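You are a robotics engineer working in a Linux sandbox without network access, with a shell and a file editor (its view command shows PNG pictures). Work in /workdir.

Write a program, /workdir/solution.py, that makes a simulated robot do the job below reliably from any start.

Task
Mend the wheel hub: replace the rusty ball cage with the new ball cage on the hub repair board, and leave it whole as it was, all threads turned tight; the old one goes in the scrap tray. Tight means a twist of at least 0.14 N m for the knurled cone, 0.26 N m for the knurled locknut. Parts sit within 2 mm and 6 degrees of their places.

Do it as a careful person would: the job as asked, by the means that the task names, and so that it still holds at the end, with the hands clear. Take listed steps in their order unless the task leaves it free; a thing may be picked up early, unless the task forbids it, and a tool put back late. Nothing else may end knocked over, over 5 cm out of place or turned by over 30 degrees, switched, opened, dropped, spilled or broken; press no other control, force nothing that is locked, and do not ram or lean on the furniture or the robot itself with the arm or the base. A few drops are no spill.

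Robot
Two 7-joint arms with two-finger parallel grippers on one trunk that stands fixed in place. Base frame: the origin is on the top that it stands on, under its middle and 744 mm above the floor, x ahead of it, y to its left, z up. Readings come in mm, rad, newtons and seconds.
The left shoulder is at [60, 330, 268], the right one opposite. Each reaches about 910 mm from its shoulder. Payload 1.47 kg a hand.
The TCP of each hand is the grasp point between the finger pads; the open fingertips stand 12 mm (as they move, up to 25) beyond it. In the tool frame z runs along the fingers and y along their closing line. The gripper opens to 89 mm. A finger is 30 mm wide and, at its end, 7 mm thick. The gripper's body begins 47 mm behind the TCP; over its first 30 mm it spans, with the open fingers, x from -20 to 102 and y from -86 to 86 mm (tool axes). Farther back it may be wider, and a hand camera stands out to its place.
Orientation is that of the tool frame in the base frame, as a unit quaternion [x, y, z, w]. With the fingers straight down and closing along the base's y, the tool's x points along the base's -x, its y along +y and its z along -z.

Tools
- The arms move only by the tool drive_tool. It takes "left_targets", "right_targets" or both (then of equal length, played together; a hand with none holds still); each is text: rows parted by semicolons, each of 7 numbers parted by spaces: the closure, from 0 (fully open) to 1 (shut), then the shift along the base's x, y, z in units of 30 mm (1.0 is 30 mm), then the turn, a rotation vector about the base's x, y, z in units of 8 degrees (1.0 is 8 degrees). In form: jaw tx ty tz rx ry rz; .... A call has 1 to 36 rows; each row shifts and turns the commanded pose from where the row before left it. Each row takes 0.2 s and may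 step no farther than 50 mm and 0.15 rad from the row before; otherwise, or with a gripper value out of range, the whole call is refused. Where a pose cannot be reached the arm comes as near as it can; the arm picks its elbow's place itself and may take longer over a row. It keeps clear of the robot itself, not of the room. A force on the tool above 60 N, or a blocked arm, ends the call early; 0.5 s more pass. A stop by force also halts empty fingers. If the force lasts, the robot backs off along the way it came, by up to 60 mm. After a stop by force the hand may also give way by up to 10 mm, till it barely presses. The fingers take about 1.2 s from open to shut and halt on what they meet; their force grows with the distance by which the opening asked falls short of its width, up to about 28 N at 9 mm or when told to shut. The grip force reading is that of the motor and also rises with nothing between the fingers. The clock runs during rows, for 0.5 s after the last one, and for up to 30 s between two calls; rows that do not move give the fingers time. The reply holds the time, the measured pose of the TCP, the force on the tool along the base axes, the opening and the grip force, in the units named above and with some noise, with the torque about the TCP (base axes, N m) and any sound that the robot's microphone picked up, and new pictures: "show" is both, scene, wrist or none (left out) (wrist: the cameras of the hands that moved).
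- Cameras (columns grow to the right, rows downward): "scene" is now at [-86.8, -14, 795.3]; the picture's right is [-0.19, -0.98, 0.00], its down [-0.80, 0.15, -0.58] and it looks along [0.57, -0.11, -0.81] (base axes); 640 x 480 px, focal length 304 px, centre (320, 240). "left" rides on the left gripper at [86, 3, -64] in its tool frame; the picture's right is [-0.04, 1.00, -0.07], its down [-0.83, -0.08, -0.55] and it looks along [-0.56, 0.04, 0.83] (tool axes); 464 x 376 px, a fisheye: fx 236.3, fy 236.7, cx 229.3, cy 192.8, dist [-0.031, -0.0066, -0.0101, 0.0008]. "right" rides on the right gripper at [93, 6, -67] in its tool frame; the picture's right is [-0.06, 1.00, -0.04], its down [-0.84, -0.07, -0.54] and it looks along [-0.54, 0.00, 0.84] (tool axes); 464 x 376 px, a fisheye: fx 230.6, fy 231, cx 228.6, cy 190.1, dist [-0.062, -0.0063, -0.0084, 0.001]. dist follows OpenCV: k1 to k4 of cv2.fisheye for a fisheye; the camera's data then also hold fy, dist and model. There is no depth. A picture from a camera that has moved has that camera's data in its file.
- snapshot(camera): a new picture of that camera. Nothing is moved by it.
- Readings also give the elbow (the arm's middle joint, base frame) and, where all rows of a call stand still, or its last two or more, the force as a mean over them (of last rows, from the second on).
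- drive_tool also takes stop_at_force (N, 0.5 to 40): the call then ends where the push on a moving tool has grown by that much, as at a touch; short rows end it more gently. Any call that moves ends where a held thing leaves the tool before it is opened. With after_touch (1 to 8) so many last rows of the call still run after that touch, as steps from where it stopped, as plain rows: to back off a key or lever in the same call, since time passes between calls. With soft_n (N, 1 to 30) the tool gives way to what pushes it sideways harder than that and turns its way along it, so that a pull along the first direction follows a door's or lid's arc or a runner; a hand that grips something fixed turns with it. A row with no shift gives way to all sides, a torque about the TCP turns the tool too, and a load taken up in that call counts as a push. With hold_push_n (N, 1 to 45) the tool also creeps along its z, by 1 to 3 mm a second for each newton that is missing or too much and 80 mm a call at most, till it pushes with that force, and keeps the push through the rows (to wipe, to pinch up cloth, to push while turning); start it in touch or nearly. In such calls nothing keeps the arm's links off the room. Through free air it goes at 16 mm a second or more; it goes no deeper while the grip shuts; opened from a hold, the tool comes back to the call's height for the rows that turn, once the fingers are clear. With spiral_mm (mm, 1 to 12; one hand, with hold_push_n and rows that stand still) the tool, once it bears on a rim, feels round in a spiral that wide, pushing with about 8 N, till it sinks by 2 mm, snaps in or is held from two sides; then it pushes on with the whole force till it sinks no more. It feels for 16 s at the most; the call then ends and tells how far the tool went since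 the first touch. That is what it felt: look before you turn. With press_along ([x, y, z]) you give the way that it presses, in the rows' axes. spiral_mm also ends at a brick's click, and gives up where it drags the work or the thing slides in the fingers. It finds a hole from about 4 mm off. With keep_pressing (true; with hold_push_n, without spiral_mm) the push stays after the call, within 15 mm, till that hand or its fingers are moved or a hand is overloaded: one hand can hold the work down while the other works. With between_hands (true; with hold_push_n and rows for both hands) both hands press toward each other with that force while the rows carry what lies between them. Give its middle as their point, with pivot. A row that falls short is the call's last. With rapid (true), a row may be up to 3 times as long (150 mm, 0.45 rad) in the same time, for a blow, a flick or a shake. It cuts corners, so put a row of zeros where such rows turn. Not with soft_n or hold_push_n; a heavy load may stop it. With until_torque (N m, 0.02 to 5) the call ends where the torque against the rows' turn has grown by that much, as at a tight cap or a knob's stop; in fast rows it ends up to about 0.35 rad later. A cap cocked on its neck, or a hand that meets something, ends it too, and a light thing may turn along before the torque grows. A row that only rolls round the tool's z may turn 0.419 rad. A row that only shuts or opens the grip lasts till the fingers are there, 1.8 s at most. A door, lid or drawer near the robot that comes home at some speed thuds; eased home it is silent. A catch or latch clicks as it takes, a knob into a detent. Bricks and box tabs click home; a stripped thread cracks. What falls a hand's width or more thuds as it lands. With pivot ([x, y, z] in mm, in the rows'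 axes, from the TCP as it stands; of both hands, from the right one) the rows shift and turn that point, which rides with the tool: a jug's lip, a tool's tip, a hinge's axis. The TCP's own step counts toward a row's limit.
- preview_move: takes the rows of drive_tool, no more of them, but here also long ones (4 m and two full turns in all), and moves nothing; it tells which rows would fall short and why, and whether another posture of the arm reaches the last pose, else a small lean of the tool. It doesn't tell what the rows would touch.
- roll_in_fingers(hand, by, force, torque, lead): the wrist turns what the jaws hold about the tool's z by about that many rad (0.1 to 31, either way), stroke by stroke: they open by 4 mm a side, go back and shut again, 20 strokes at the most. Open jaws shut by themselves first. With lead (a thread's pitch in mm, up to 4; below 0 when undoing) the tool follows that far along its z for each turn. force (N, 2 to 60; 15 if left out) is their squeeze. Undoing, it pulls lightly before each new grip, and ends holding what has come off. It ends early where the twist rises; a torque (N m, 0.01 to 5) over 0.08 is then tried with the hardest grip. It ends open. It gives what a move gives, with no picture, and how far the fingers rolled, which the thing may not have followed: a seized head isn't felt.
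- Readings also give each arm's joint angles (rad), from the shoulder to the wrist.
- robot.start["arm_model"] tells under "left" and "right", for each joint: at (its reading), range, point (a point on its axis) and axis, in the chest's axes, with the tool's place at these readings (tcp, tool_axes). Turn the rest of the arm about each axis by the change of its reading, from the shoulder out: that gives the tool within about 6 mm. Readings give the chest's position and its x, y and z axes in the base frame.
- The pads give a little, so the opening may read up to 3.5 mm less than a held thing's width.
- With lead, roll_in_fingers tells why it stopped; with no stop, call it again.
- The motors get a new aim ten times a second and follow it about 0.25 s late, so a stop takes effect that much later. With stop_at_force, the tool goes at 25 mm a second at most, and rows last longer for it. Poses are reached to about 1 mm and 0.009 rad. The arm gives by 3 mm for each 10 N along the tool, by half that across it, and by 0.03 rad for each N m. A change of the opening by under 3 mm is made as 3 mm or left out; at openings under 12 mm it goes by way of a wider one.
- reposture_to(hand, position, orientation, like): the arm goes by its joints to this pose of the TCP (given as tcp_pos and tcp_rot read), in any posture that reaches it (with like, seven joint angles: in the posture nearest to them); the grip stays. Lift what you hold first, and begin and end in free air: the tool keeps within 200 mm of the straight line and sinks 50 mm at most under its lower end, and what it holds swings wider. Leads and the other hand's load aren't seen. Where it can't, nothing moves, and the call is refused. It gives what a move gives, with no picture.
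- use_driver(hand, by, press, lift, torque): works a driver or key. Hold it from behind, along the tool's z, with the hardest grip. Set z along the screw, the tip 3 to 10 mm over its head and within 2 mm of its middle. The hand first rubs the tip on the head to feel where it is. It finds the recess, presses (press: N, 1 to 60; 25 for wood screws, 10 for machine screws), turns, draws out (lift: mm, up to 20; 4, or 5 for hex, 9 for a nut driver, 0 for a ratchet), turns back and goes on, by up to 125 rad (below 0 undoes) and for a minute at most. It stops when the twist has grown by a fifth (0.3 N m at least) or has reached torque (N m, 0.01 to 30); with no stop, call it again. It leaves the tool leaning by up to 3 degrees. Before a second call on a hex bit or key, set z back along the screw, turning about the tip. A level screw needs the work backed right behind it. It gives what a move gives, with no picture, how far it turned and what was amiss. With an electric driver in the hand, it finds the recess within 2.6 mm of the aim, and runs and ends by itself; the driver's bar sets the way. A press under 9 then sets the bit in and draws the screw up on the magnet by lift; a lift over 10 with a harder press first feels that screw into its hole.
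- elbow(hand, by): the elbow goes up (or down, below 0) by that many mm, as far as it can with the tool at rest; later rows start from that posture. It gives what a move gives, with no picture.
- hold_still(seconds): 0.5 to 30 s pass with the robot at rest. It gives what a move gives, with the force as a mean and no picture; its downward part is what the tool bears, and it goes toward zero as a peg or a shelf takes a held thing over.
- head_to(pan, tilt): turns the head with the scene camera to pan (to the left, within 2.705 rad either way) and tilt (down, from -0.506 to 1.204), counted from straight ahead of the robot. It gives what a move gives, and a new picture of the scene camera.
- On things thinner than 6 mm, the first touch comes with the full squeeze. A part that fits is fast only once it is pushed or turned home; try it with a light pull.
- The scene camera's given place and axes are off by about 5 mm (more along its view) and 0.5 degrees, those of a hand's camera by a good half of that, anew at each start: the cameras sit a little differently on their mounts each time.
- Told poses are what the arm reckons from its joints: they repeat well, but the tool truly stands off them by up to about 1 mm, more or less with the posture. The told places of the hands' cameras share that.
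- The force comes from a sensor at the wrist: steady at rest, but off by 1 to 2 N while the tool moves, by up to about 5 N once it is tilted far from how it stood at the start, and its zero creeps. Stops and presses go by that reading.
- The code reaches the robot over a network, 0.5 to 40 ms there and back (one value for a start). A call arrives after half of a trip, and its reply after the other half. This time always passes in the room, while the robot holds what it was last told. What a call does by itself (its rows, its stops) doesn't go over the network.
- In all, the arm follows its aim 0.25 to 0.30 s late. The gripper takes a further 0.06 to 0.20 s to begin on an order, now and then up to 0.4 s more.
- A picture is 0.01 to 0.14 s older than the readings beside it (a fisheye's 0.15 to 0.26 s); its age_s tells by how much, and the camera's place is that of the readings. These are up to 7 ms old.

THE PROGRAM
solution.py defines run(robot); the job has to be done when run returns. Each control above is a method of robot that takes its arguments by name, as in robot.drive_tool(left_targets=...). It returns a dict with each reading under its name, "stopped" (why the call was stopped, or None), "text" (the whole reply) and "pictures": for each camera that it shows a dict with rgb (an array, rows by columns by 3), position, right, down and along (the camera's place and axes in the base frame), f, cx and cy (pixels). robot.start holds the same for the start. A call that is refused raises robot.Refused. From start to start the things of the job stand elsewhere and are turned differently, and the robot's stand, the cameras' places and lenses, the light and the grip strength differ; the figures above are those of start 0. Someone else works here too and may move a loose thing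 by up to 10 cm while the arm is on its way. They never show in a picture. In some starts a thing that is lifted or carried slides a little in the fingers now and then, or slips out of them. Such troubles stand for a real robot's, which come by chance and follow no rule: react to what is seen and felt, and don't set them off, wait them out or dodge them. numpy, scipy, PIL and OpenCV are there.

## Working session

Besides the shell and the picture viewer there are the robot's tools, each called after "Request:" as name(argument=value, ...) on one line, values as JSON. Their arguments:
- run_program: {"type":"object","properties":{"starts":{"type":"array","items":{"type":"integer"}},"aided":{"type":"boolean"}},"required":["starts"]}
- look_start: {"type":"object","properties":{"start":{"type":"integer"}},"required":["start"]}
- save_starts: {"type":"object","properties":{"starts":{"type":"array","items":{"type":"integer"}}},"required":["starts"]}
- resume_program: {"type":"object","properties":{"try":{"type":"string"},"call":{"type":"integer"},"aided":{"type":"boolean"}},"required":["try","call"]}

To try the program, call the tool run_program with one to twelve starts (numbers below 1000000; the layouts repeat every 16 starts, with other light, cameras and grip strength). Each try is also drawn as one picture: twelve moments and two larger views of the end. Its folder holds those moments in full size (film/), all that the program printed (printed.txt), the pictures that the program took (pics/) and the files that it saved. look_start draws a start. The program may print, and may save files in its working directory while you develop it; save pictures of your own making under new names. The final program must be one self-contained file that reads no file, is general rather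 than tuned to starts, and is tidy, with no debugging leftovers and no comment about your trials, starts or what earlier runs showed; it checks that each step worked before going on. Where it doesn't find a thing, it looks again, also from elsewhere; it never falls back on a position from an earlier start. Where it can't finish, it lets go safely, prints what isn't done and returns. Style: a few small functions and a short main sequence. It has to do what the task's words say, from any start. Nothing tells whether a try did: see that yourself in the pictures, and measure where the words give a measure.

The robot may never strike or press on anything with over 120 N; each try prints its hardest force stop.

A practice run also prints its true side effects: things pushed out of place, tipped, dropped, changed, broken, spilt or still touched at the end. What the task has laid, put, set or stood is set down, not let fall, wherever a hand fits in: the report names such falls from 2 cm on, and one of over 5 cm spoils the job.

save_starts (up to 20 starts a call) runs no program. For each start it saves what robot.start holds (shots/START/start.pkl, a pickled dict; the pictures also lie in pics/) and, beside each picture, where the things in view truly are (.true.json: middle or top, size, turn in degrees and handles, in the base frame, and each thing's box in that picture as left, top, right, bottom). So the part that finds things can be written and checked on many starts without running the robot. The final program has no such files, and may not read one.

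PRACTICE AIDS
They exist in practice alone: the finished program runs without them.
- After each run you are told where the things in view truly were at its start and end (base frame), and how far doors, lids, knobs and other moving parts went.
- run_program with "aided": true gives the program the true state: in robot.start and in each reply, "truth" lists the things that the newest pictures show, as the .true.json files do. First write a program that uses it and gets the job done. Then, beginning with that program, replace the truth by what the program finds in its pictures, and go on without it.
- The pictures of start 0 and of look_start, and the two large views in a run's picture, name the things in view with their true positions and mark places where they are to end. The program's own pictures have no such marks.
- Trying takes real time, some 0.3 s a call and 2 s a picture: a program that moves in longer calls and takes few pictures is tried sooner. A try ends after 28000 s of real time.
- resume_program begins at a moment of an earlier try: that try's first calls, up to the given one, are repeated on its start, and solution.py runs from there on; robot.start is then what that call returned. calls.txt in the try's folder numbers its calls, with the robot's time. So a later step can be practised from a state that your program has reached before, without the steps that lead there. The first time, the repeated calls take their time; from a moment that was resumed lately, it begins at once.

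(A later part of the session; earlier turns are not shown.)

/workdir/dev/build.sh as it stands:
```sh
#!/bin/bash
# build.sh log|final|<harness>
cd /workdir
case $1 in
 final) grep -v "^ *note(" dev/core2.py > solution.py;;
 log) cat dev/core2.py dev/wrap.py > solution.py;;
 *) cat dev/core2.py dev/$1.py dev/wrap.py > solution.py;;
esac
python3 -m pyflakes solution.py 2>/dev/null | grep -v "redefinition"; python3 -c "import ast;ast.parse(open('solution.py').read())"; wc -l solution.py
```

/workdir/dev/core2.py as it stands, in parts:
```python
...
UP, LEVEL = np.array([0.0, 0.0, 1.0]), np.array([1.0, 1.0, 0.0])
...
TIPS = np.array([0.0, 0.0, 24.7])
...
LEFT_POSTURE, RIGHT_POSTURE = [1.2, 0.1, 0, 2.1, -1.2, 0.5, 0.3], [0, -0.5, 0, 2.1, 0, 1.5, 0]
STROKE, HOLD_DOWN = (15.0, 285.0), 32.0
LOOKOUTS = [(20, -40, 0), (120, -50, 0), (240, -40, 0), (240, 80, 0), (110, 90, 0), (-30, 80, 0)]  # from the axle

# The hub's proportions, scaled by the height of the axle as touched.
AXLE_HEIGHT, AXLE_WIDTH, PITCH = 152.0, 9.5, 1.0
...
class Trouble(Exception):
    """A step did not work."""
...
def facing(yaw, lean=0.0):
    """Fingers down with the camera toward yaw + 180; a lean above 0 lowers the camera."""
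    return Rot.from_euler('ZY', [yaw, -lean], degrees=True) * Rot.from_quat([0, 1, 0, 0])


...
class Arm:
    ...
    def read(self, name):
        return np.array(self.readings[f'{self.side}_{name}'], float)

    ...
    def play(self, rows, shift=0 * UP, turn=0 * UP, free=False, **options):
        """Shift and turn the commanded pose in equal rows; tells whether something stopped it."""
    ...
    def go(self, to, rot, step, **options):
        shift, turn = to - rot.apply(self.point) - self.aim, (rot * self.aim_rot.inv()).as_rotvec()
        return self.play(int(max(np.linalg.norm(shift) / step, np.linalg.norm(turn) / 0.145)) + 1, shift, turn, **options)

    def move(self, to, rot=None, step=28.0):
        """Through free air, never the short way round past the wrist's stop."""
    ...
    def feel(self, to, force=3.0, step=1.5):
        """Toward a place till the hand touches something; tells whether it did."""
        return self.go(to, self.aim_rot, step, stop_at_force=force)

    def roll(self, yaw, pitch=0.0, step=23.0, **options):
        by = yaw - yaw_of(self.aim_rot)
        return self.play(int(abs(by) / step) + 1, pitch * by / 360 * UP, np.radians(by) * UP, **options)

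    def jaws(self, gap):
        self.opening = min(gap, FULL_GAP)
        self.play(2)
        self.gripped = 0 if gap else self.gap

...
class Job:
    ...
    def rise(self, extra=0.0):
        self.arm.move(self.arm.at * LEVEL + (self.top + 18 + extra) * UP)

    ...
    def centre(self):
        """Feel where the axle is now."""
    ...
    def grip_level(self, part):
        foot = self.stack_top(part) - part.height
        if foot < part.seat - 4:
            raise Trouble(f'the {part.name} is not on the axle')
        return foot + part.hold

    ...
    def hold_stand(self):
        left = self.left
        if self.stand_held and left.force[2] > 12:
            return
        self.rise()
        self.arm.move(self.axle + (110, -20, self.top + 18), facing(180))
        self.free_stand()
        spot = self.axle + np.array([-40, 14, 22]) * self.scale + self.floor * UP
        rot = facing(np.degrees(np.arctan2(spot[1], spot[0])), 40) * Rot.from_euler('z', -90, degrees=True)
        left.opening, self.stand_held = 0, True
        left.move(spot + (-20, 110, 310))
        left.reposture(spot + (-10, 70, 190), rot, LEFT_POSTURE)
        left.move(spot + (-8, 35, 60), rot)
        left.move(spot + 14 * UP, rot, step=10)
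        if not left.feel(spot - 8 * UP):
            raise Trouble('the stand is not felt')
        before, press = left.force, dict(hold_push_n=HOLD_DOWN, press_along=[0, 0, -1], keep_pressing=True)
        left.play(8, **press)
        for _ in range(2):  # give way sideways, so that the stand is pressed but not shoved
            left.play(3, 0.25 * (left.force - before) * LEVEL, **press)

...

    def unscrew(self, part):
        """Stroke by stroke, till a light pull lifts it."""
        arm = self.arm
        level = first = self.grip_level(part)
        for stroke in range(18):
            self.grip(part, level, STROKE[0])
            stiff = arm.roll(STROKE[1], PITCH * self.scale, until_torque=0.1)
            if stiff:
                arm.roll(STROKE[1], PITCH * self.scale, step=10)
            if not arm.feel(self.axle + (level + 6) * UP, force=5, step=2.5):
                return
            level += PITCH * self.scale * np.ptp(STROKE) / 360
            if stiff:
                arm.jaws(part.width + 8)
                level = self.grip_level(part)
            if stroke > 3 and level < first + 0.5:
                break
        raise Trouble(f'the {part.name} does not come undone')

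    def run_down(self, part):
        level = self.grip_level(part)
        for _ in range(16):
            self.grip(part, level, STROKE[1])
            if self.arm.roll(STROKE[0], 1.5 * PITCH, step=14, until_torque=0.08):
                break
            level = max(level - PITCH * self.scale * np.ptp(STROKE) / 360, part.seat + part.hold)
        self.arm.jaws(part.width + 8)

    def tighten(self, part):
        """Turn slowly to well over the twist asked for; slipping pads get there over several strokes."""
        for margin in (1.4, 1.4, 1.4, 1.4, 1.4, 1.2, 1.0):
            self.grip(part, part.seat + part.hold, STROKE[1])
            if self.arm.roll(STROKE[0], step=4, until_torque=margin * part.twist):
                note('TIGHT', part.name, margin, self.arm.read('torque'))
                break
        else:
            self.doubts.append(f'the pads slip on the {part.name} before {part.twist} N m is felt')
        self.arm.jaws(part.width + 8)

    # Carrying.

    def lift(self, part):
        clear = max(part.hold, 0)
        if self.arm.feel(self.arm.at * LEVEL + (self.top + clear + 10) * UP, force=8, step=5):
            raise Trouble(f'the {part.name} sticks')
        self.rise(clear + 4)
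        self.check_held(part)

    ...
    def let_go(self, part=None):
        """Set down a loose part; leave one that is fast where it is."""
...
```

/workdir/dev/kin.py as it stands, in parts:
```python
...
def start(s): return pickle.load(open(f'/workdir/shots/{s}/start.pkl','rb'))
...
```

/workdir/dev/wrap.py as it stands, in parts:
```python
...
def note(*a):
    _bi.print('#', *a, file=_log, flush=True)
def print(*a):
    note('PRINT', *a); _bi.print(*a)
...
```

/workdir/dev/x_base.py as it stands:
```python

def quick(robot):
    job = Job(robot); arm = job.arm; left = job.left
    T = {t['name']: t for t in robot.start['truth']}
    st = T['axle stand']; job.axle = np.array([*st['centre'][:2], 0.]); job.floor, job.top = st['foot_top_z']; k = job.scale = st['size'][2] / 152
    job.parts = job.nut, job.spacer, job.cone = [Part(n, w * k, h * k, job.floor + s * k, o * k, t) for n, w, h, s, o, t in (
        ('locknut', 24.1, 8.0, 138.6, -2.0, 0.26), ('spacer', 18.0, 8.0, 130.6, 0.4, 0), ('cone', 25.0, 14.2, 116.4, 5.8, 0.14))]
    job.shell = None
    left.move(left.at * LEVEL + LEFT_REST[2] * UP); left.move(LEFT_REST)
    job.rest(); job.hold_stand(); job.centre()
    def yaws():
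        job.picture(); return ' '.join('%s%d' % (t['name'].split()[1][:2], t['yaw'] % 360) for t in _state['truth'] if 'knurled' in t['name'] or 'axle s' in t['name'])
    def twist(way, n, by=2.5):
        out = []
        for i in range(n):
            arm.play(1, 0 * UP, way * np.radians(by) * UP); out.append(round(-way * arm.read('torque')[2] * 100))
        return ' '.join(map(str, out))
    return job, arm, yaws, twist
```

Request:
run_program(starts=[34,43,44,39], aided=true)

```text
start 34: the program ran to its end; ended at 245 s after 229 calls; force stops 0; side effects: overhaul cone was turned back after it was tightened; picture: runs/026_start34/film.png
truly, at the start (base frame, mm): ball cage middle [539.0, -265.0, 26.0], turned -11.0 degrees; hub shell middle [350.0, -249.0, 90.0], turned 15.0 degrees; ball cage middle [350.0, -249.0, 122.0], turned 15.0 degrees; knurled cone middle [350.0, -249.0, 127.0], turned -162.0 degrees; knurled locknut middle [350.0, -249.0, 145.0], turned 15.0 degrees; overhaul scrap top [562.0, -347.0, 16.0], turned 166.0 degrees; wheel hub leaflet middle [287.0, 103.0, 127.0], turned -15.0 degrees; scrap tray middle [562.0, -347.0, 25.0], turned 166.0 degrees; axle stand middle [350.0, -249.0, 83.0], turned 15.0 degrees; hub repair board middle [395.0, -218.0, 24.0], turned 0.0 degrees
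truly, at the end (base frame, mm): ball cage middle [539.0, -266.0, 26.0], turned -11.0 degrees; hub shell middle [354.0, -251.0, 90.0], turned 17.0 degrees; knurled cone middle [354.0, -251.0, 127.0], turned -139.0 degrees; knurled locknut middle [354.0, -251.0, 145.0], turned 38.0 degrees; overhaul scrap top [563.0, -348.0, 16.0], turned 166.0 degrees; axle stand middle [354.0, -251.0, 83.0], turned 17.0 degrees; wheel hub leaflet middle [287.0, 103.0, 127.0], turned -15.0 degrees; hub repair board middle [395.0, -220.0, 24.0], turned 0.0 degrees; scrap tray middle [563.0, -348.0, 25.0], turned 166.0 degrees

start 43: the program ran to its end; ended at 293 s after 273 calls; force stops 0; side effects: none; picture: runs/026_start43/film.png
truly, at the start (base frame, mm): hub shell middle [362.0, -230.0, 95.0], turned -6.0 degrees; ball cage middle [568.0, -258.0, 26.0], turned -1.0 degrees; knurled cone middle [362.0, -230.0, 135.0], turned -6.0 degrees; knurled locknut middle [362.0, -230.0, 155.0], turned -128.0 degrees; overhaul scrap top [553.0, -163.0, 16.0], turned -82.0 degrees; wheel hub leaflet middle [412.0, 118.0, 140.0], turned -1.0 degrees; axle stand middle [362.0, -230.0, 88.0], turned -6.0 degrees; scrap tray middle [553.0, -163.0, 27.0], turned -82.0 degrees; hub repair board middle [422.0, -209.0, 24.0], turned -1.0 degrees
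truly, at the end (base frame, mm): hub shell middle [365.0, -232.0, 95.0], turned -6.0 degrees; ball cage middle [570.0, -259.0, 26.0], turned -1.0 degrees; knurled cone middle [365.0, -232.0, 135.0], turned -9.0 degrees; knurled locknut middle [365.0, -232.0, 154.0], turned -13.0 degrees; overhaul scrap top [555.0, -164.0, 16.0], turned -82.0 degrees; axle stand middle [365.0, -232.0, 88.0], turned -6.0 degrees; wheel hub leaflet middle [412.0, 118.0, 140.0], turned -1.0 degrees; hub repair board middle [424.0, -210.0, 24.0], turned -1.0 degrees; scrap tray middle [555.0, -164.0, 27.0], turned -82.0 degrees

start 44: the program ran to its end; ended at 290 s after 273 calls; force stops 0; side effects: none; picture: runs/026_start44/film.png
truly, at the start (base frame, mm): hub shell middle [290.0, -219.0, 85.0], turned -4.0 degrees; ball cage middle [531.0, -230.0, 20.0], turned 21.0 degrees; knurled cone middle [290.0, -219.0, 123.0], turned 74.0 degrees; knurled locknut middle [290.0, -219.0, 140.0], turned -4.0 degrees; overhaul scrap top [437.0, -114.0, 11.0], turned -13.0 degrees; wheel hub leaflet middle [369.0, 74.0, 132.0], turned 3.0 degrees; scrap tray middle [437.0, -114.0, 22.0], turned -13.0 degrees; hub repair board middle [385.0, -192.0, 19.0], turned 3.0 degrees; axle stand middle [290.0, -219.0, 78.0], turned -4.0 degrees
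truly, at the end (base frame, mm): hub shell middle [293.0, -222.0, 85.0], turned -7.0 degrees; ball cage middle [532.0, -232.0, 20.0], turned 22.0 degrees; knurled cone middle [293.0, -222.0, 122.0], turned -1.0 degrees; knurled locknut middle [293.0, -222.0, 140.0], turned -89.0 degrees; overhaul scrap top [438.0, -115.0, 11.0], turned -13.0 degrees; wheel hub leaflet middle [369.0, 74.0, 132.0], turned 3.0 degrees; axle stand middle [293.0, -222.0, 78.0], turned -3.0 degrees; hub repair board middle [387.0, -194.0, 19.0], turned 3.0 degrees; scrap tray middle [438.0, -115.0, 22.0], turned -13.0 degrees

start 39: the program ran to its end; ended at 475 s after 296 calls; force stops 0; side effects: none; picture: runs/026_start39/film.png
truly, at the start (base frame, mm): ball cage middle [564.0, -197.0, 20.0], turned 5.0 degrees; hub shell middle [351.0, -202.0, 94.0], turned -7.0 degrees; ball cage middle [351.0, -202.0, 130.0], turned -7.0 degrees; knurled cone middle [351.0, -202.0, 136.0], turned -7.0 degrees; knurled locknut middle [351.0, -202.0, 157.0], turned 75.0 degrees; overhaul scrap top [550.0, -111.0, 10.0], turned 34.0 degrees; wheel hub leaflet middle [389.0, 134.0, 119.0], turned 19.0 degrees; scrap tray middle [550.0, -111.0, 21.0], turned 34.0 degrees; hub repair board middle [425.0, -165.0, 18.0], turned 5.0 degrees; axle stand middle [351.0, -202.0, 86.0], turned -7.0 degrees
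truly, at the end (base frame, mm): ball cage middle [565.0, -199.0, 20.0], turned 5.0 degrees; hub shell middle [352.0, -205.0, 94.0], turned -9.0 degrees; ball cage middle [352.0, -205.0, 130.0], turned -9.0 degrees; axle spacer middle [502.0, -244.0, 10.0], turned -7.0 degrees; knurled cone middle [352.0, -205.0, 136.0], turned -56.0 degrees; knurled locknut middle [456.0, -231.0, 10.0], turned 58.0 degrees; overhaul scrap top [550.0, -113.0, 10.0], turned 34.0 degrees; axle stand middle [352.0, -205.0, 86.0], turned -8.0 degrees; wheel hub leaflet middle [389.0, 134.0, 119.0], turned 19.0 degrees; hub repair board middle [426.0, -167.0, 18.0], turned 5.0 degrees; scrap tray middle [550.0, -113.0, 21.0], turned 34.0 degrees
```

```bash
cd /workdir && for s in 34 43 44 39; do echo == $s; grep -h "RES\|PRINT\|sound\|crack" runs/026_start$s/log.txt | sed -E 's/ sp[0-9]+//g' | cut -c1-300 | head -12; done
```

```text
== 34
# RES plain 21/0 21/0 21/0 26/1 22/0 21/2 18/2 16/1 12/0 11/0 14/0 17/2 g21.9 co199 lo16 st16
# RES torsion 4 -5 -3 -5 -2 released -0.06
# RES tilt 18 23.1 18/0 19/0 16/0 19/5 20/1 21/3 19/3 24/4 19/0 25/2 26/3 20/2 g23.6 co199 lo17 st16
# RES tilt 26 23.1 14/1 10/0 16/1 16/0 18/3 20/4 19/4 20/4 17/5 20/3 18/4 21/3 g22.4 co220 lo37 st16
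# RES wedge 1 21.9 4/3 7/2 11/4 14/5 -6/7 0/7 3/9 9/10 2/19 1/13 0/14 0/14 g0 co221 lo38 st17
# RES wedge 3.5 0.0 1/0 2/1 1/0 1/0 1/0 -1/0 0/0 1/0 2/0 0/0 0/0 0/1 g0 co221 lo38 st17
# RES wedge 6 0.0 3/4 6/4 3/5 3/3 2/0 1/0 2/0 0/1 1/0 1/1 2/0 2/2 g0 co221 lo38 st17
# RES wedge 8 0.0 1/0 0/0 1/0 0/0 2/0 1/0 0/0 2/0 0/0 1/0 1/0 1/0 g0 co221 lo38 st17
== 43
# RES locknut co353 lo20 st354 1 2 -1 7 9 11 14 20 21 25 27 23 28 24 22 18 14 12 13 12 21 20 24 25 co351 lo351 st354
# RES plain 30/1 22/0 21/0 20/0 18/0 6/2 13/3 12/3 4/4 22/4 23/3 26/4 g23.9 co351 lo350 st354
# RES torsion 7 6 6 9 4 released -0.03
# RES tilt 18 25.2 19/0 17/0 17/0 26/0 23/0 27/0 20/2 19/1 26/0 22/2 22/0 16/0 g25.2 co351 lo349 st354
# RES tilt 26 23.9 23/1 18/0 19/0 18/0 17/1 26/0 28/0 30/1 25/1 23/3 19/2 19/0 g24.7 co351 lo347 st354
# RES wedge 1 23.7 7/2 13/2 19/5 25/5 -1/6 1/6 7/8 10/10 11/10 -5/15 2/18 16/18 g17.2 co351 lo347 st354
# RES wedge 3.5 21.6 -1/18 3/18 0/16 2/18 3/18 5/20 5/18 6/18 8/17 10/18 12/19 3/1 g0 co351 lo347 st354
# RES wedge 6 0.0 -1/10 0/8 3/10 3/9 3/10 4/9 4/9 7/9 0/0 1/1 1/1 0/0 g0 co351 lo347 st354
# RES wedge 8 0.0 2/6 2/3 2/6 1/5 2/6 1/6 3/6 2/0 1/1 3/2 0/1 1/0 g0 co351 lo347 st354
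== 44
# RES locknut co35 lo317 st356 5 4 2 4 5 4 8 4 7 8 7 9 9 12 10 9 7 8 5 10 14 13 18 16 co1 lo279 st356
# RES plain 9/0 7/0 13/0 14/0 15/2 11/2 4/3 11/3 5/3 9/2 13/3 15/3 g22 co0 lo276 st356
# RES torsion 11 3 0 10 14 released -0.07
# RES tilt 18 23.2 10/0 13/0 10/3 9/0 7/2 3/4 4/1 6/3 6/3 6/4 5/1 8/3 g23.2 co359 lo275 st356
# RES tilt 26 23.2 9/2 11/2 9/3 12/3 12/3 9/3 1/3 6/3 -2/3 5/3 4/3 5/2 g23.2 co358 lo270 st356
# RES wedge 1 22.0 11/5 1/11 2/21 -1/25 3/23 4/23 2/23 2/23 3/23 3/23 4/22 6/26 g0 co359 lo271 st357
# RES wedge 3.5 0.0 3/13 6/13 8/13 8/13 12/15 10/16 2/1 1/1 1/1 1/1 1/1 3/2 g0 co359 lo271 st357
# RES wedge 6 0.0 1/5 4/7 2/7 2/8 2/7 3/7 6/8 3/7 2/6 0/6 4/9 3/9 g0 co359 lo271 st357
# RES wedge 8 0.0 0/2 -1/2 -3/4 0/2 0/2 -2/2 0/2 -1/1 -1/1 -1/0 -1/1 -1/1 g0 co359 lo271 st357
== 39
# RES cone co6 lo58 st353 7 6 8 8 9 10 12 18 16 19 23 26 31 32 39 43 43 52 49 51 48 51 61 58 co321 lo58 st353
# RES over co315 lo58 st353 co312 lo58 st353 co309 lo58 st353 co306 lo58 st352 co304 lo58 st352
```

```bash
cd /workdir && for s in 34 44; do awk '/RES tilt 18/{f=1;next} /RES tilt 26/{f=0} f' runs/026_start$s/log.txt | grep -v "TRUE\|PIC" | awk '{print $1,$3,$4,$5,$6,$7,$8}' | sed 's/about//' | awk 'NR<=6 || NR%2==0'; awk '/RES tilt 26/{f=1;next} f&&n++<1' runs/026_start$s/log.txt; done
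```

```text
85 jaws 353.6,-255.9,164.3 R-164.8,0.1,-17.8 F-0.2,0.1,-0.4 T0 g35.2/0.1
86 move 354,-264,188.7 R-164.9,0.1,-17.9 F-0.5,0.4,-0.5 T-0.02 g35.2/0
87 jaws 354.3,-263.8,188.6 R-164.8,0.1,-17.8 F-0.6,0.3,-0.6 T-0.03 g35.2/0
88 move 352.9,-256.6,195.6 R-164.8,0.1,-17.8 F0,-0.1,-1 T0 g35.2/0.1
89 move 346.1,-269.7,185.9 R164.9,0.2,-25.9 F-0.5,-0.1,-0.6 T-0.03 g35.2/0
90 move 348.3,-259.2,163.8 R165,0.2,-25.8 F0,0.2,-0.6 T0 g35.2/0.2
92  348.8,-259.8,163.6 R167.1,-0.3,-26.2 F1.5,-1,-0.1 T-0.16 g23.1/28.1
94  349.3,-259.9,163.4 R172.4,-0,-26.2 F0.3,-0.8,-0.3 T-0.16 g22.4/27.6
96  350,-260.1,163.4 R177,-0.3,-25.9 F-1.5,-3.1,-0.2 T-0.17 g22.4/28.1
98  350.7,-260,163.5 R-177.7,-0.1,-26 F-2.1,-3.4,-0.6 T-0.17 g22.4/27.6
100  351.6,-260,163.7 R-172.6,-0.5,-26 F-4.4,-2.2,0.6 T-0.13 g22.4/28.5
102  352.3,-260,163.3 R-167.7,-0.4,-25.8 F-2.2,-3.2,-0.6 T-0.15 g22.4/27.8
104 yaws>picture 352.7,-259.9,163.4 R-165.5,-0.2,-26 F-1.5,-3.4,-0.5 T-0.16 g22.4/28.2
106 115s jaws 353.1,-258.9,163.2 R-164.9,0.1,-26.1 F-0.3,-0.2,-0.9 T-0.02 g35.2/0.1  
129 jaws 288.3,-227.4,160 R165.1,0.3,-18.1 F-0.5,-0.1,-0.3 T-0.03 g35/0.1
130 move 286.6,-235.4,183.1 R165.1,0.1,-17.9 F-0.6,0.2,0.3 T-0.03 g35/0
131 jaws 286.8,-235.4,183.4 R165.1,0.1,-17.9 F-0.8,-0.1,0 T-0.03 g35/0
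132 move 288.5,-227.3,190.4 R165.1,0.1,-17.9 F-0.7,-0.1,0 T-0.04 g35/0.1
133 move 296.3,-240.9,180.6 R-164.9,0.2,-26 F-0.4,0.3,-0.2 T-0.02 g35/0.1
134 move 293.1,-229.4,158.5 R-165.1,0.1,-25.9 F-0.5,0.2,0.1 T-0.04 g35/0.1
136  293.2,-230,159.2 R-167.5,-0.1,-26.1 F-0.5,-0.8,2.6 T0.09 g23.2/27.6
138  292.4,-230.2,159.1 R-172.3,0.1,-26.1 F2.5,-1.1,2.1 T0.06 g23.2/28.1
140  291.9,-230.4,159.3 R-177.3,0.1,-26.1 F0.4,0.3,3.7 T0.11 g23.6/27.8
142  290.6,-230.2,159.3 R177.6,0.2,-26.1 F1.1,-0.5,3.2 T0 g23.6/28.2
144  289.8,-230.2,159.2 R172.3,0.2,-26.2 F0.6,-0.6,3.2 T-0.03 g23.2/28
146  289,-230.1,159.1 R167.4,0,-26.3 F1.5,-0.4,3.2 T0.02 g23.2/28.2
148 yaws>picture 288.7,-229.9,159 R165,-0,-25.9 F-0.3,0.4,3 T0.02 g23.2/27.9
150 160s jaws 288.6,-229.8,158.1 R165,-0,-25.9 F-0.3,0.3,0 T-0.01 g35/0.2  
```

```bash
cd /workdir && cat dev/x_base.py > dev/x_seat.py; cat >> dev/x_seat.py <<'E'

def run(robot):
    job, arm, yaws, twist = quick(robot)
    nut, cone = job.nut, job.cone
    def grip(p, yaw=180): job.grip(p, p.seat + p.hold, yaw)
    def angle():
        y = {w[:2]: int(w[2:]) for w in yaws().split()}; return y['lo'] - y['st']
    def about(way, n, by=4):
        out = []
        for i in range(2):
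            turn = Rot.from_euler('z', way * by * n / 2, degrees=True); r = (arm.aim - job.axle) * LEVEL
            arm.play(n // 2, turn.apply(r) - r, turn.as_rotvec())
            f = arm.force - f0; t = arm.read('torque')[2] + np.cross(arm.read('tcp_pos') - job.axle, f)[2] / 1000
            out.append('%d/%d,%d' % (round(-way * t * 100), np.linalg.norm(f[:2]), f[2]))
        return ' '.join(out) + ' g%g' % arm.gap
    way = 1 if abs(job.axle[1] + 249) < 4 else -1
    if way < 0:
        job.run_down(nut); grip(nut, 285); arm.roll(120, step=8)
    a = angle(); note('RES start', a)
    for tilt in (0, 20, 26, 32, 40):
        for depth in (4,) if tilt == 0 else (7, 5, 3.5, 2):
            arm.point = TIPS; arm.jaws(33)
            if depth in (4, 7): arm.move(job.axle + (job.top + 12) * UP, facing(180)); job.centre()
            mid = job.axle + (nut.seat + nut.height / 2) * UP
            arm.point = TIPS - (depth + 12 * np.sin(np.radians(tilt)) - 5.3) * UP if tilt else TIPS - 6 * UP
            rot = facing(180 - way * 16) * Rot.from_euler('x', tilt, degrees=True)
            arm.move(mid - rot.apply(25 * UP), rot); arm.go(mid, rot, 5, stop_at_force=5); f0 = arm.force; arm.jaws(0)
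            g = arm.gap; r = about(way, 8); b = angle()
            note('RES', tilt, depth, g, r, 'moved', way * ((b - a + 180) % 360 - 180)); a = b
            arm.jaws(33); arm.move(mid - arm.rot.apply(25 * UP))
    arm.point = TIPS; note('RES end', yaws())
    arm.jaws(35); job.rise(); job.let_go()
E
dev/build.sh x_seat
```

```text
942 solution.py
```

Request:
run_program(starts=[34,2,43,44], aided=true)

```text
start 34: the program ran to its end; ended at 356 s after 270 calls; force stops 1, the hardest at 60 N; side effects: overhaul cone was turned back after it was tightened; picture: runs/027_start34/film.png
truly, at the start (base frame, mm): ball cage middle [539.0, -265.0, 26.0], turned -11.0 degrees; hub shell middle [350.0, -249.0, 90.0], turned 15.0 degrees; ball cage middle [350.0, -249.0, 122.0], turned 15.0 degrees; knurled cone middle [350.0, -249.0, 127.0], turned -162.0 degrees; knurled locknut middle [350.0, -249.0, 145.0], turned 15.0 degrees; overhaul scrap top [562.0, -347.0, 16.0], turned 166.0 degrees; wheel hub leaflet middle [287.0, 103.0, 127.0], turned -15.0 degrees; scrap tray middle [562.0, -347.0, 25.0], turned 166.0 degrees; axle stand middle [350.0, -249.0, 83.0], turned 15.0 degrees; hub repair board middle [395.0, -218.0, 24.0], turned 0.0 degrees
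truly, at the end (base frame, mm): ball cage middle [540.0, -265.0, 26.0], turned -11.0 degrees; hub shell middle [354.0, -246.0, 90.0], turned 18.0 degrees; knurled cone middle [354.0, -246.0, 127.0], turned -133.0 degrees; knurled locknut middle [354.0, -246.0, 145.0], turned 44.0 degrees; overhaul scrap top [563.0, -347.0, 16.0], turned 166.0 degrees; axle stand middle [354.0, -246.0, 83.0], turned 18.0 degrees; wheel hub leaflet middle [287.0, 103.0, 127.0], turned -15.0 degrees; hub repair board middle [396.0, -218.0, 24.0], turned 0.0 degrees; scrap tray middle [563.0, -347.0, 25.0], turned 166.0 degrees

start 2: the program ran to its end; ended at 355 s after 270 calls; force stops 0; side effects: none; picture: runs/027_start2/film.png
truly, at the start (base frame, mm): ball cage middle [539.0, -265.0, 26.0], turned -11.0 degrees; hub shell middle [350.0, -249.0, 90.0], turned 15.0 degrees; ball cage middle [350.0, -249.0, 122.0], turned 15.0 degrees; axle spacer middle [350.0, -249.0, 138.0], turned 15.0 degrees; knurled cone middle [350.0, -249.0, 127.0], turned -162.0 degrees; knurled locknut middle [350.0, -249.0, 145.0], turned 15.0 degrees; overhaul scrap top [562.0, -347.0, 16.0], turned 166.0 degrees; wheel hub leaflet middle [287.0, 103.0, 127.0], turned -15.0 degrees; scrap tray middle [562.0, -347.0, 25.0], turned 166.0 degrees; axle stand middle [350.0, -249.0, 83.0], turned 15.0 degrees; hub repair board middle [395.0, -218.0, 24.0], turned 0.0 degrees
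truly, at the end (base frame, mm): ball cage middle [539.0, -265.0, 26.0], turned -11.0 degrees; hub shell middle [354.0, -248.0, 90.0], turned 18.0 degrees; knurled cone middle [354.0, -248.0, 127.0], turned -144.0 degrees; knurled locknut middle [354.0, -248.0, 145.0], turned 33.0 degrees; overhaul scrap top [563.0, -347.0, 16.0], turned 166.0 degrees; axle stand middle [354.0, -248.0, 83.0], turned 18.0 degrees; wheel hub leaflet middle [287.0, 103.0, 127.0], turned -15.0 degrees; hub repair board middle [395.0, -219.0, 24.0], turned 0.0 degrees; scrap tray middle [563.0, -347.0, 25.0], turned 166.0 degrees

start 43: the program ran to its end; ended at 382 s after 286 calls; force stops 0; side effects: none; picture: runs/027_start43/film.png
truly, at the start (base frame, mm): hub shell middle [362.0, -230.0, 95.0], turned -6.0 degrees; ball cage middle [568.0, -258.0, 26.0], turned -1.0 degrees; knurled cone middle [362.0, -230.0, 135.0], turned -6.0 degrees; knurled locknut middle [362.0, -230.0, 155.0], turned -128.0 degrees; overhaul scrap top [553.0, -163.0, 16.0], turned -82.0 degrees; wheel hub leaflet middle [412.0, 118.0, 140.0], turned -1.0 degrees; axle stand middle [362.0, -230.0, 88.0], turned -6.0 degrees; scrap tray middle [553.0, -163.0, 27.0], turned -82.0 degrees; hub repair board middle [422.0, -209.0, 24.0], turned -1.0 degrees
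truly, at the end (base frame, mm): hub shell middle [363.0, -232.0, 95.0], turned -6.0 degrees; ball cage middle [569.0, -259.0, 26.0], turned -1.0 degrees; knurled cone middle [363.0, -232.0, 135.0], turned -13.0 degrees; knurled locknut middle [363.0, -232.0, 154.0], turned -18.0 degrees; overhaul scrap top [554.0, -164.0, 16.0], turned -82.0 degrees; axle stand middle [363.0, -232.0, 88.0], turned -6.0 degrees; wheel hub leaflet middle [412.0, 118.0, 140.0], turned -1.0 degrees; hub repair board middle [423.0, -210.0, 24.0], turned -1.0 degrees; scrap tray middle [554.0, -164.0, 27.0], turned -82.0 degrees

start 44: the program ran to its end; ended at 382 s after 286 calls; force stops 0; side effects: none; picture: runs/027_start44/film.png
truly, at the start (base frame, mm): hub shell middle [290.0, -219.0, 85.0], turned -4.0 degrees; ball cage middle [531.0, -230.0, 20.0], turned 21.0 degrees; knurled cone middle [290.0, -219.0, 123.0], turned 74.0 degrees; knurled locknut middle [290.0, -219.0, 140.0], turned -4.0 degrees; overhaul scrap top [437.0, -114.0, 11.0], turned -13.0 degrees; wheel hub leaflet middle [369.0, 74.0, 132.0], turned 3.0 degrees; scrap tray middle [437.0, -114.0, 22.0], turned -13.0 degrees; hub repair board middle [385.0, -192.0, 19.0], turned 3.0 degrees; axle stand middle [290.0, -219.0, 78.0], turned -4.0 degrees
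truly, at the end (base frame, mm): hub shell middle [291.0, -220.0, 85.0], turned -5.0 degrees; ball cage middle [532.0, -231.0, 20.0], turned 22.0 degrees; knurled cone middle [291.0, -220.0, 122.0], turned -3.0 degrees; knurled locknut middle [291.0, -220.0, 140.0], turned -89.0 degrees; overhaul scrap top [438.0, -114.0, 11.0], turned -13.0 degrees; wheel hub leaflet middle [369.0, 74.0, 132.0], turned 3.0 degrees; axle stand middle [291.0, -220.0, 78.0], turned -3.0 degrees; hub repair board middle [386.0, -193.0, 19.0], turned 3.0 degrees; scrap tray middle [438.0, -114.0, 22.0], turned -13.0 degrees
```

```bash
cd /workdir && f(){ grep -h "RES\|PRINT\|sound\|crack" runs/027_start$1/log.txt | sed -E 's/# RES //; s/moved/=>/' | cut -c1-60; }; paste <(f 34) <(f 2) | column -t -s$'\t'; paste <(f 43) <(f 44) | column -t -s$'\t'
```

```text
bash: column: command not found
bash: column: command not found
```

```bash
cd /workdir && f(){ grep -h "RES\|PRINT\|sound\|crack" runs/027_start$1/log.txt | sed -E 's/# RES //; s/moved/=>/' | cut -c1-60; }; paste <(f 34) <(f 2 | cut -d' ' -f3-); paste <(f 43) <(f 44| cut -d' ' -f3-)
```

```text
start 0	
0 4 21.9 11/2,-2 19/0,-3 g22.4 => 0	22.0 7/0,0 14/0,0 g22.4 => 0
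20 7 23.1 23/0,0 18/0,0 g23.6 => 0	23.2 16/0,2 5/1,2 g23.6 => 0
20 5 23.1 20/0,0 20/0,0 g23.6 => 0	23.2 15/0,0 12/3,1 g23.6 => 0
20 3.5 23.1 3/9,5 4/2,0 g17.2 => 1	23.2 5/2,-2 10/0,0 g23.6 => 0
20 2 16.8 1/0,0 15/5,3 g16.3 => 0	16.8 3/4,3 8/7,5 g16.4 => 0
26 7 26.4 19/0,3 23/0,3 g22.4 => 16	26.8 13/1,6 18/1,6 g22.8 => 14
26 5 23.1 18/1,3 19/1,3 g22.8 => 8	23.2 3/2,4 14/1,4 g22.8 => 1
26 3.5 22.8 14/7,7 11/6,5 g18.4 => 0	19.6 5/5,7 10/5,7 g18.4 => 0
26 2 20.1 18/5,2 11/9,5 g18 => 1	19.2 1/8,5 -3/0,1 g17.6 => 0
32 7 19.2 9/6,6 11/5,6 g18.4 => 0	18.4 1/6,2 13/6,3 g18.4 => 0
32 5 27.2 13/6,7 11/6,7 g18 => 0	27.6 2/6,8 11/5,9 g18.4 => 0
32 3.5 19.2 16/8,3 15/8,5 g18.4 => 0	18.4 5/8,6 13/5,5 g18.4 => 0
32 2 18.4 13/7,2 10/9,3 g18.4 => 0	18.4 2/6,2 12/4,3 g18.4 => 0
40 7 18.4 12/7,0 13/9,0 g18.4 => 0	18.4 -1/10,3 4/6,1 g18.4 => 1
40 5 18.4 8/8,9 8/10,7 g18.9 => 1	18.4 0/10,4 8/8,2 g18.4 => -1
40 3.5 23.1 9/3,1 11/6,4 g18.9 => 0	18.4 -3/10,6 9/8,5 g18.4 => 0
40 2 18.4 14/5,7 4/4,5 g18.9 => -1	18.4 -2/10,6 5/9,5 g18.4 => 0
end sp44 co227 lo44 st18	co216 lo33 st18
start -4	
0 4 23.9 22/1,0 15/2,0 g23.7 => 0	22.0 9/0,0 13/3,0 g22.4 => 0
20 7 23.9 23/0,0 17/1,0 g25.2 => 1	23.2 10/3,2 5/0,2 g22.8 => 1
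20 5 24.4 23/0,0 9/1,0 g25.2 => 0	23.2 5/1,0 -2/1,0 g22.8 => 0
20 3.5 24.7 26/4,0 17/5,0 g25.2 => 0	23.2 5/3,0 8/0,0 g22.8 => 1
20 2 18.5 0/0,0 10/4,0 g17.9 => 0	17.1 0/1,0 3/5,1 g16.3 => 0
26 7 28.3 22/1,4 13/2,3 g24.7 => 1	27.4 6/1,4 3/2,4 g22.4 => 0
26 5 23.9 25/0,2 13/1,2 g24.7 => 0	23.2 7/2,3 4/4,3 g22.4 => 1
26 3.5 23.9 19/0,0 16/4,0 g24.7 => 1	23.2 9/4,2 7/4,1 g23.2 => 0
26 2 21.6 14/6,0 8/9,0 g19.5 => 0	18.6 2/8,4 -4/3,0 g17.5 => 0
32 7 20.0 14/7,0 12/10,-1 g20 => 1	18.6 6/7,4 0/8,2 g18.2 => 0
32 5 28.9 10/7,6 16/9,5 g20 => 2	27.4 7/8,6 2/9,5 g18.2 => 0
32 3.5 21.3 15/7,4 15/9,2 g20 => 1	18.2 4/7,3 1/8,2 g18.2 => 0
32 2 20.0 17/5,1 15/9,0 g20 => 0	18.2 1/7,3 -1/7,0 g18.2 => 0
40 7 20.0 13/5,-2 12/8,-5 g20 => 1	18.6 3/4,1 -3/7,0 g18.2 => 0
40 5 20.0 17/4,2 12/6,0 g20 => 0	18.6 -4/4,1 -1/8,0 g18.2 => 1
40 3.5 20.0 18/6,-3 13/8,-4 g20 => 0	18.6 1/4,5 -7/9,2 g18.2 => 0
40 2 20.0 14/4,1 10/7,0 g20 => 0	18.6 9/6,1 -5/8,0 g18.2 => 0
end sp347 co347 lo342 st354	co357 lo271 st357
```

```bash
cd /workdir && cat dev/x_base.py > dev/x_seat.py; cat >> dev/x_seat.py <<'E'

def run(robot):
    job, arm, yaws, twist = quick(robot)
    nut, cone = job.nut, job.cone
    def angle():
        y = {w[:2]: int(w[2:]) for w in yaws().split()}; return np.array([y['lo'] - y['st'], y['co'] - y['st']])
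    def about(n, by=4):
        out = []
        for i in range(4):
            turn = Rot.from_euler('z', by * n / 4, degrees=True); r = (arm.aim - job.axle) * LEVEL
            arm.play(n // 4, turn.apply(r) - r, turn.as_rotvec())
            f = arm.force - f0; t = arm.read('torque')[2] + np.cross(arm.read('tcp_pos') - job.axle, f)[2] / 1000
            out.append('%d/%d,%d' % (round(-t * 100), np.linalg.norm(f[:2]), f[2]))
        return ' '.join(out) + ' g%g' % arm.gap
    a = angle()
    for tilt, depth in ((0, 16), (2, 16), (4, 16), (8, 16), (14, 12), (20, 10), (26, 8), (32, 7), (40, 5), (26, 4), (14, 7.5)):
        arm.point = TIPS; arm.jaws(38)
        if tilt in (8, 26): arm.move(job.axle + (job.top + 12) * UP, facing(180)); job.centre(); arm.jaws(38)
        mid = job.axle + nut.seat * UP
        arm.point = TIPS - depth * UP
        rot = facing(150) * Rot.from_euler('x', tilt, degrees=True)
        arm.move(mid - rot.apply(32 * UP), rot); arm.go(mid, rot, 5, stop_at_force=5); f0 = arm.force; arm.jaws(0)
        g = arm.gap; r = about(16); b = angle()
        note('RES', tilt, depth, g, r, 'moved', (b - a + 180) % 360 - 180); a = b
        arm.jaws(38); arm.move(mid - arm.rot.apply(32 * UP))
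    arm.point = TIPS; note('RES end', yaws())
    arm.jaws(35); job.rise(); job.let_go()
E
dev/build.sh x_seat
```

```text
937 solution.py
```

Request:
run_program(starts=[34,2], aided=true)

```text
start 34: the program ran to its end; ended at 310 s after 211 calls; force stops 1, the hardest at 60 N; side effects: overhaul cone was turned back after it was tightened; picture: runs/028_start34/film.png
truly, at the start (base frame, mm): ball cage middle [539.0, -265.0, 26.0], turned -11.0 degrees; hub shell middle [350.0, -249.0, 90.0], turned 15.0 degrees; ball cage middle [350.0, -249.0, 122.0], turned 15.0 degrees; knurled cone middle [350.0, -249.0, 127.0], turned -162.0 degrees; knurled locknut middle [350.0, -249.0, 145.0], turned 15.0 degrees; overhaul scrap top [562.0, -347.0, 16.0], turned 166.0 degrees; wheel hub leaflet middle [287.0, 103.0, 127.0], turned -15.0 degrees; scrap tray middle [562.0, -347.0, 25.0], turned 166.0 degrees; axle stand middle [350.0, -249.0, 83.0], turned 15.0 degrees; hub repair board middle [395.0, -218.0, 24.0], turned 0.0 degrees
truly, at the end (base frame, mm): ball cage middle [540.0, -265.0, 26.0], turned -11.0 degrees; hub shell middle [353.0, -249.0, 90.0], turned 17.0 degrees; knurled cone middle [353.0, -250.0, 127.0], turned -134.0 degrees; knurled locknut middle [353.0, -250.0, 145.0], turned 44.0 degrees; overhaul scrap top [563.0, -347.0, 16.0], turned 166.0 degrees; axle stand middle [353.0, -250.0, 83.0], turned 17.0 degrees; wheel hub leaflet middle [287.0, 103.0, 127.0], turned -15.0 degrees; hub repair board middle [396.0, -219.0, 24.0], turned 0.0 degrees; scrap tray middle [563.0, -347.0, 25.0], turned 166.0 degrees

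start 2: the program ran to its end; ended at 310 s after 211 calls; force stops 0; side effects: overhaul cone was turned back after it was tightened; picture: runs/028_start2/film.png
truly, at the start (base frame, mm): ball cage middle [539.0, -265.0, 26.0], turned -11.0 degrees; hub shell middle [350.0, -249.0, 90.0], turned 15.0 degrees; ball cage middle [350.0, -249.0, 122.0], turned 15.0 degrees; axle spacer middle [350.0, -249.0, 138.0], turned 15.0 degrees; knurled cone middle [350.0, -249.0, 127.0], turned -162.0 degrees; knurled locknut middle [350.0, -249.0, 145.0], turned 15.0 degrees; overhaul scrap top [562.0, -347.0, 16.0], turned 166.0 degrees; wheel hub leaflet middle [287.0, 103.0, 127.0], turned -15.0 degrees; scrap tray middle [562.0, -347.0, 25.0], turned 166.0 degrees; axle stand middle [350.0, -249.0, 83.0], turned 15.0 degrees; hub repair board middle [395.0, -218.0, 24.0], turned 0.0 degrees
truly, at the end (base frame, mm): ball cage middle [540.0, -266.0, 26.0], turned -11.0 degrees; hub shell middle [354.0, -250.0, 90.0], turned 17.0 degrees; knurled cone middle [354.0, -250.0, 127.0], turned -126.0 degrees; knurled locknut middle [354.0, -250.0, 145.0], turned 52.0 degrees; overhaul scrap top [563.0, -347.0, 16.0], turned 166.0 degrees; axle stand middle [354.0, -250.0, 83.0], turned 17.0 degrees; wheel hub leaflet middle [287.0, 103.0, 127.0], turned -15.0 degrees; hub repair board middle [396.0, -219.0, 24.0], turned 0.0 degrees; scrap tray middle [563.0, -347.0, 25.0], turned 166.0 degrees
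```

```bash
cd /workdir && f(){ grep -h "RES\|PRINT\|sound\|crack" runs/028_start$1/log.txt | sed -E 's/# RES //; s/moved/=>/' | cut -c1-90; }; f 34; f 2
```

```text
0 16 23.1 16/0,0 19/0,0 22/0,1 23/0,0 g23.1 => [0 1]
2 16 23.6 21/3,0 15/0,0 24/2,1 28/4,0 g23.1 => [0 0]
4 16 24.0 16/3,0 21/4,0 23/4,0 25/4,0 g23.6 => [0 0]
8 16 25.2 17/4,3 18/2,1 20/2,0 21/1,1 g24.8 => [1 0]
14 12 26.9 15/5,1 18/5,3 24/3,1 25/4,4 g26.4 => [0 0]
20 10 28.1 14/4,3 19/7,5 21/4,3 21/3,4 g26.9 => [0 0]
26 8 29.2 19/7,3 19/2,4 21/3,6 18/2,7 g26.9 => [0 0]
32 7 29.9 17/7,4 18/5,6 20/4,8 11/4,16 g19.2 => [1 1]
40 5 23.6 14/14,11 22/11,15 21/11,15 21/10,14 g18.9 => [23 24]
26 4 26.4 6/1,2 28/1,2 16/1,3 20/1,3 g22.4 => [1 0]
14 7.5 25.7 22/3,3 15/4,2 16/5,8 24/3,7 g23.1 => [1 1]
end sp43 co226 lo44 st17
0 16 23.2 11/0,0 11/0,2 14/0,0 11/0,0 g23.2 => [0 0]
2 16 23.6 12/3,0 13/3,0 12/2,1 18/4,0 g23.2 => [0 0]
4 16 24.0 12/3,0 11/2,0 13/3,1 19/2,0 g23.6 => [0 0]
8 16 25.2 5/5,3 12/3,1 12/3,1 18/4,2 g25.2 => [0 0]
14 12 26.8 11/2,3 11/3,4 5/2,1 15/2,2 g26 => [0 0]
20 10 28.0 7/4,4 11/5,6 16/1,5 8/0,6 g26.4 => [0 0]
26 8 29.2 4/3,4 11/4,6 16/4,7 15/2,10 g26.4 => [1 0]
32 7 30.0 6/7,6 11/3,7 6/6,17 11/2,18 g18.4 => [0 0]
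40 5 23.6 6/8,16 10/8,16 8/11,17 8/10,17 g18.8 => [-1  0]
26 4 27.2 1/2,6 16/4,9 17/4,9 19/4,10 g22.4 => [35 34]
14 7.5 26.0 12/3,3 20/4,2 6/3,4 10/5,10 g23.2 => [0 0]
end sp52 co234 lo52 st17
```

```bash
cd /workdir && cat > /tmp/ed.py <<'E'
s=open('/workdir/dev/core2.py').read()
def rep(a,b):
    global s
    assert s.count(a)==1,(s.count(a),a)
    s=s.replace(a,b)
rep("STROKE, HOLD_DOWN = (15.0, 285.0), 32.0\n","")
rep('''# The hub's proportions''','''# Turning threads.
STROKE = (15.0, 285.0)
HOLD_DOWN = 32.0
SPARE_TWIST = 0.11
CREEP = 0.005  # what a thread gains in one step of slipping pads, as a share of their twist

# The hub's proportions''')
rep("left.force[2] > 12:","left.force[2] > 0.7 * HOLD_DOWN:")
a=s.index("    def unscrew(self"); b=s.index("    def run_down(self")
s=s[:a]+'''    def unscrew(self, part):
        """Stroke by stroke, till a light pull lifts it. A jam gives bit by bit under slow, slipping strokes."""
        arm, pitch = self.arm, PITCH * self.scale
        level, jammed = self.grip_level(part), False
        for _ in range(30):
            self.grip(part, level, STROKE[0])
            stiff = jammed or arm.roll(STROKE[1], pitch, until_torque=0.1)
            if stiff:
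                arm.roll(STROKE[1], pitch, step=1.5 if jammed else 8)
            if not arm.feel(self.axle + (level + 6) * UP, force=5, step=2.5):
                return
            before, level = level, level + pitch * np.ptp(STROKE) / 360
            if stiff:
                arm.jaws(part.width + 8)
                self.centre()
                level = self.grip_level(part)
                jammed = level < before + 0.3
        raise Trouble(f'the {part.name} has not come undone')

'''+s[b:]
rep("1.5 * PITCH, step=14, until_torque=0.08","1.5 * PITCH, step=10, until_torque=0.08")
a=s.index("    def tighten(self"); b=s.index("    # Carrying.")
s=s[:a]+'''    def twists(self, part):
        """Turn it on in small steps, for a hand that is stopped swings back; yields the twist after each."""
        for _ in range(6):
            self.grip(part, part.seat + part.hold, STROKE[1])
            for yaw in np.arange(*STROKE, 2.5)[::-1]:
                self.arm.roll(yaw)
                yield self.arm.read('torque')[2]
            self.arm.jaws(part.width + 8)
            self.centre()

    def tighten(self, part):
        """To well over the twist asked for; pads that slip before that still draw the thread on, bit by bit."""
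        felt, peak = [0, 0], 0
        for twist in self.twists(part):
            felt.append(twist)
            peak = max(peak, np.median(felt[-3:]))
            if peak + CREEP * sum(felt) > part.twist + SPARE_TWIST:
                break
        note('TIGHT', part.name, peak, len(felt), round(sum(felt), 1))
        self.arm.jaws(part.width + 8)
        print(f'The {part.name} took a twist of {peak:.2f} N m.')
        if peak < part.twist:
            self.doubts.append(f'the pads slip on the {part.name} before {part.twist} N m is felt')

'''+s[b:]
open('/workdir/dev/core2.py','w').write(s)
E
python3 /tmp/ed.py; cat dev/x_base.py > dev/x_seat.py; cat >> dev/x_seat.py <<'E'

_full = run
def run(robot):
    y = [t for t in robot.start['truth'] if t['name'] == 'axle stand'][0]['centre'][1]
    if abs(y + 249) < 2 or abs(y + 219) < 2 or abs(y + 211) < 2: return _full(robot)
    job, arm, yaws, twist = quick(robot)
    nut, cone = job.nut, job.cone
    def grip(): job.grip(nut, nut.seat + nut.hold, 180)
    job.run_down(nut); grip(); arm.roll(205, step=4); grip()
    out, felt = [yaws()], []
    for i in range(330):
        t = np.median(felt[-3:]) if felt else 0
        arm.play(1, 0 * UP, -np.radians(1.5 if max(felt + [0]) < 0.09 else 0.2 if t < 0.13 else 0) * UP)
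        felt.append(arm.read('torque')[2])
        if i % 110 == 109: out += [yaws(), 'sum %.1f max %.2f p90 %.2f;' % (sum(felt), max(felt), np.percentile(felt, 90))]
    note('RES gentle', *out)
    note('RES on', twist(-1, 4, 1), yaws())
    note('RES loosen', twist(1, 12, 1.5), yaws())
    arm.jaws(35); job.rise(); job.let_go()
E
dev/build.sh x_seat
```

```text
947 solution.py
```

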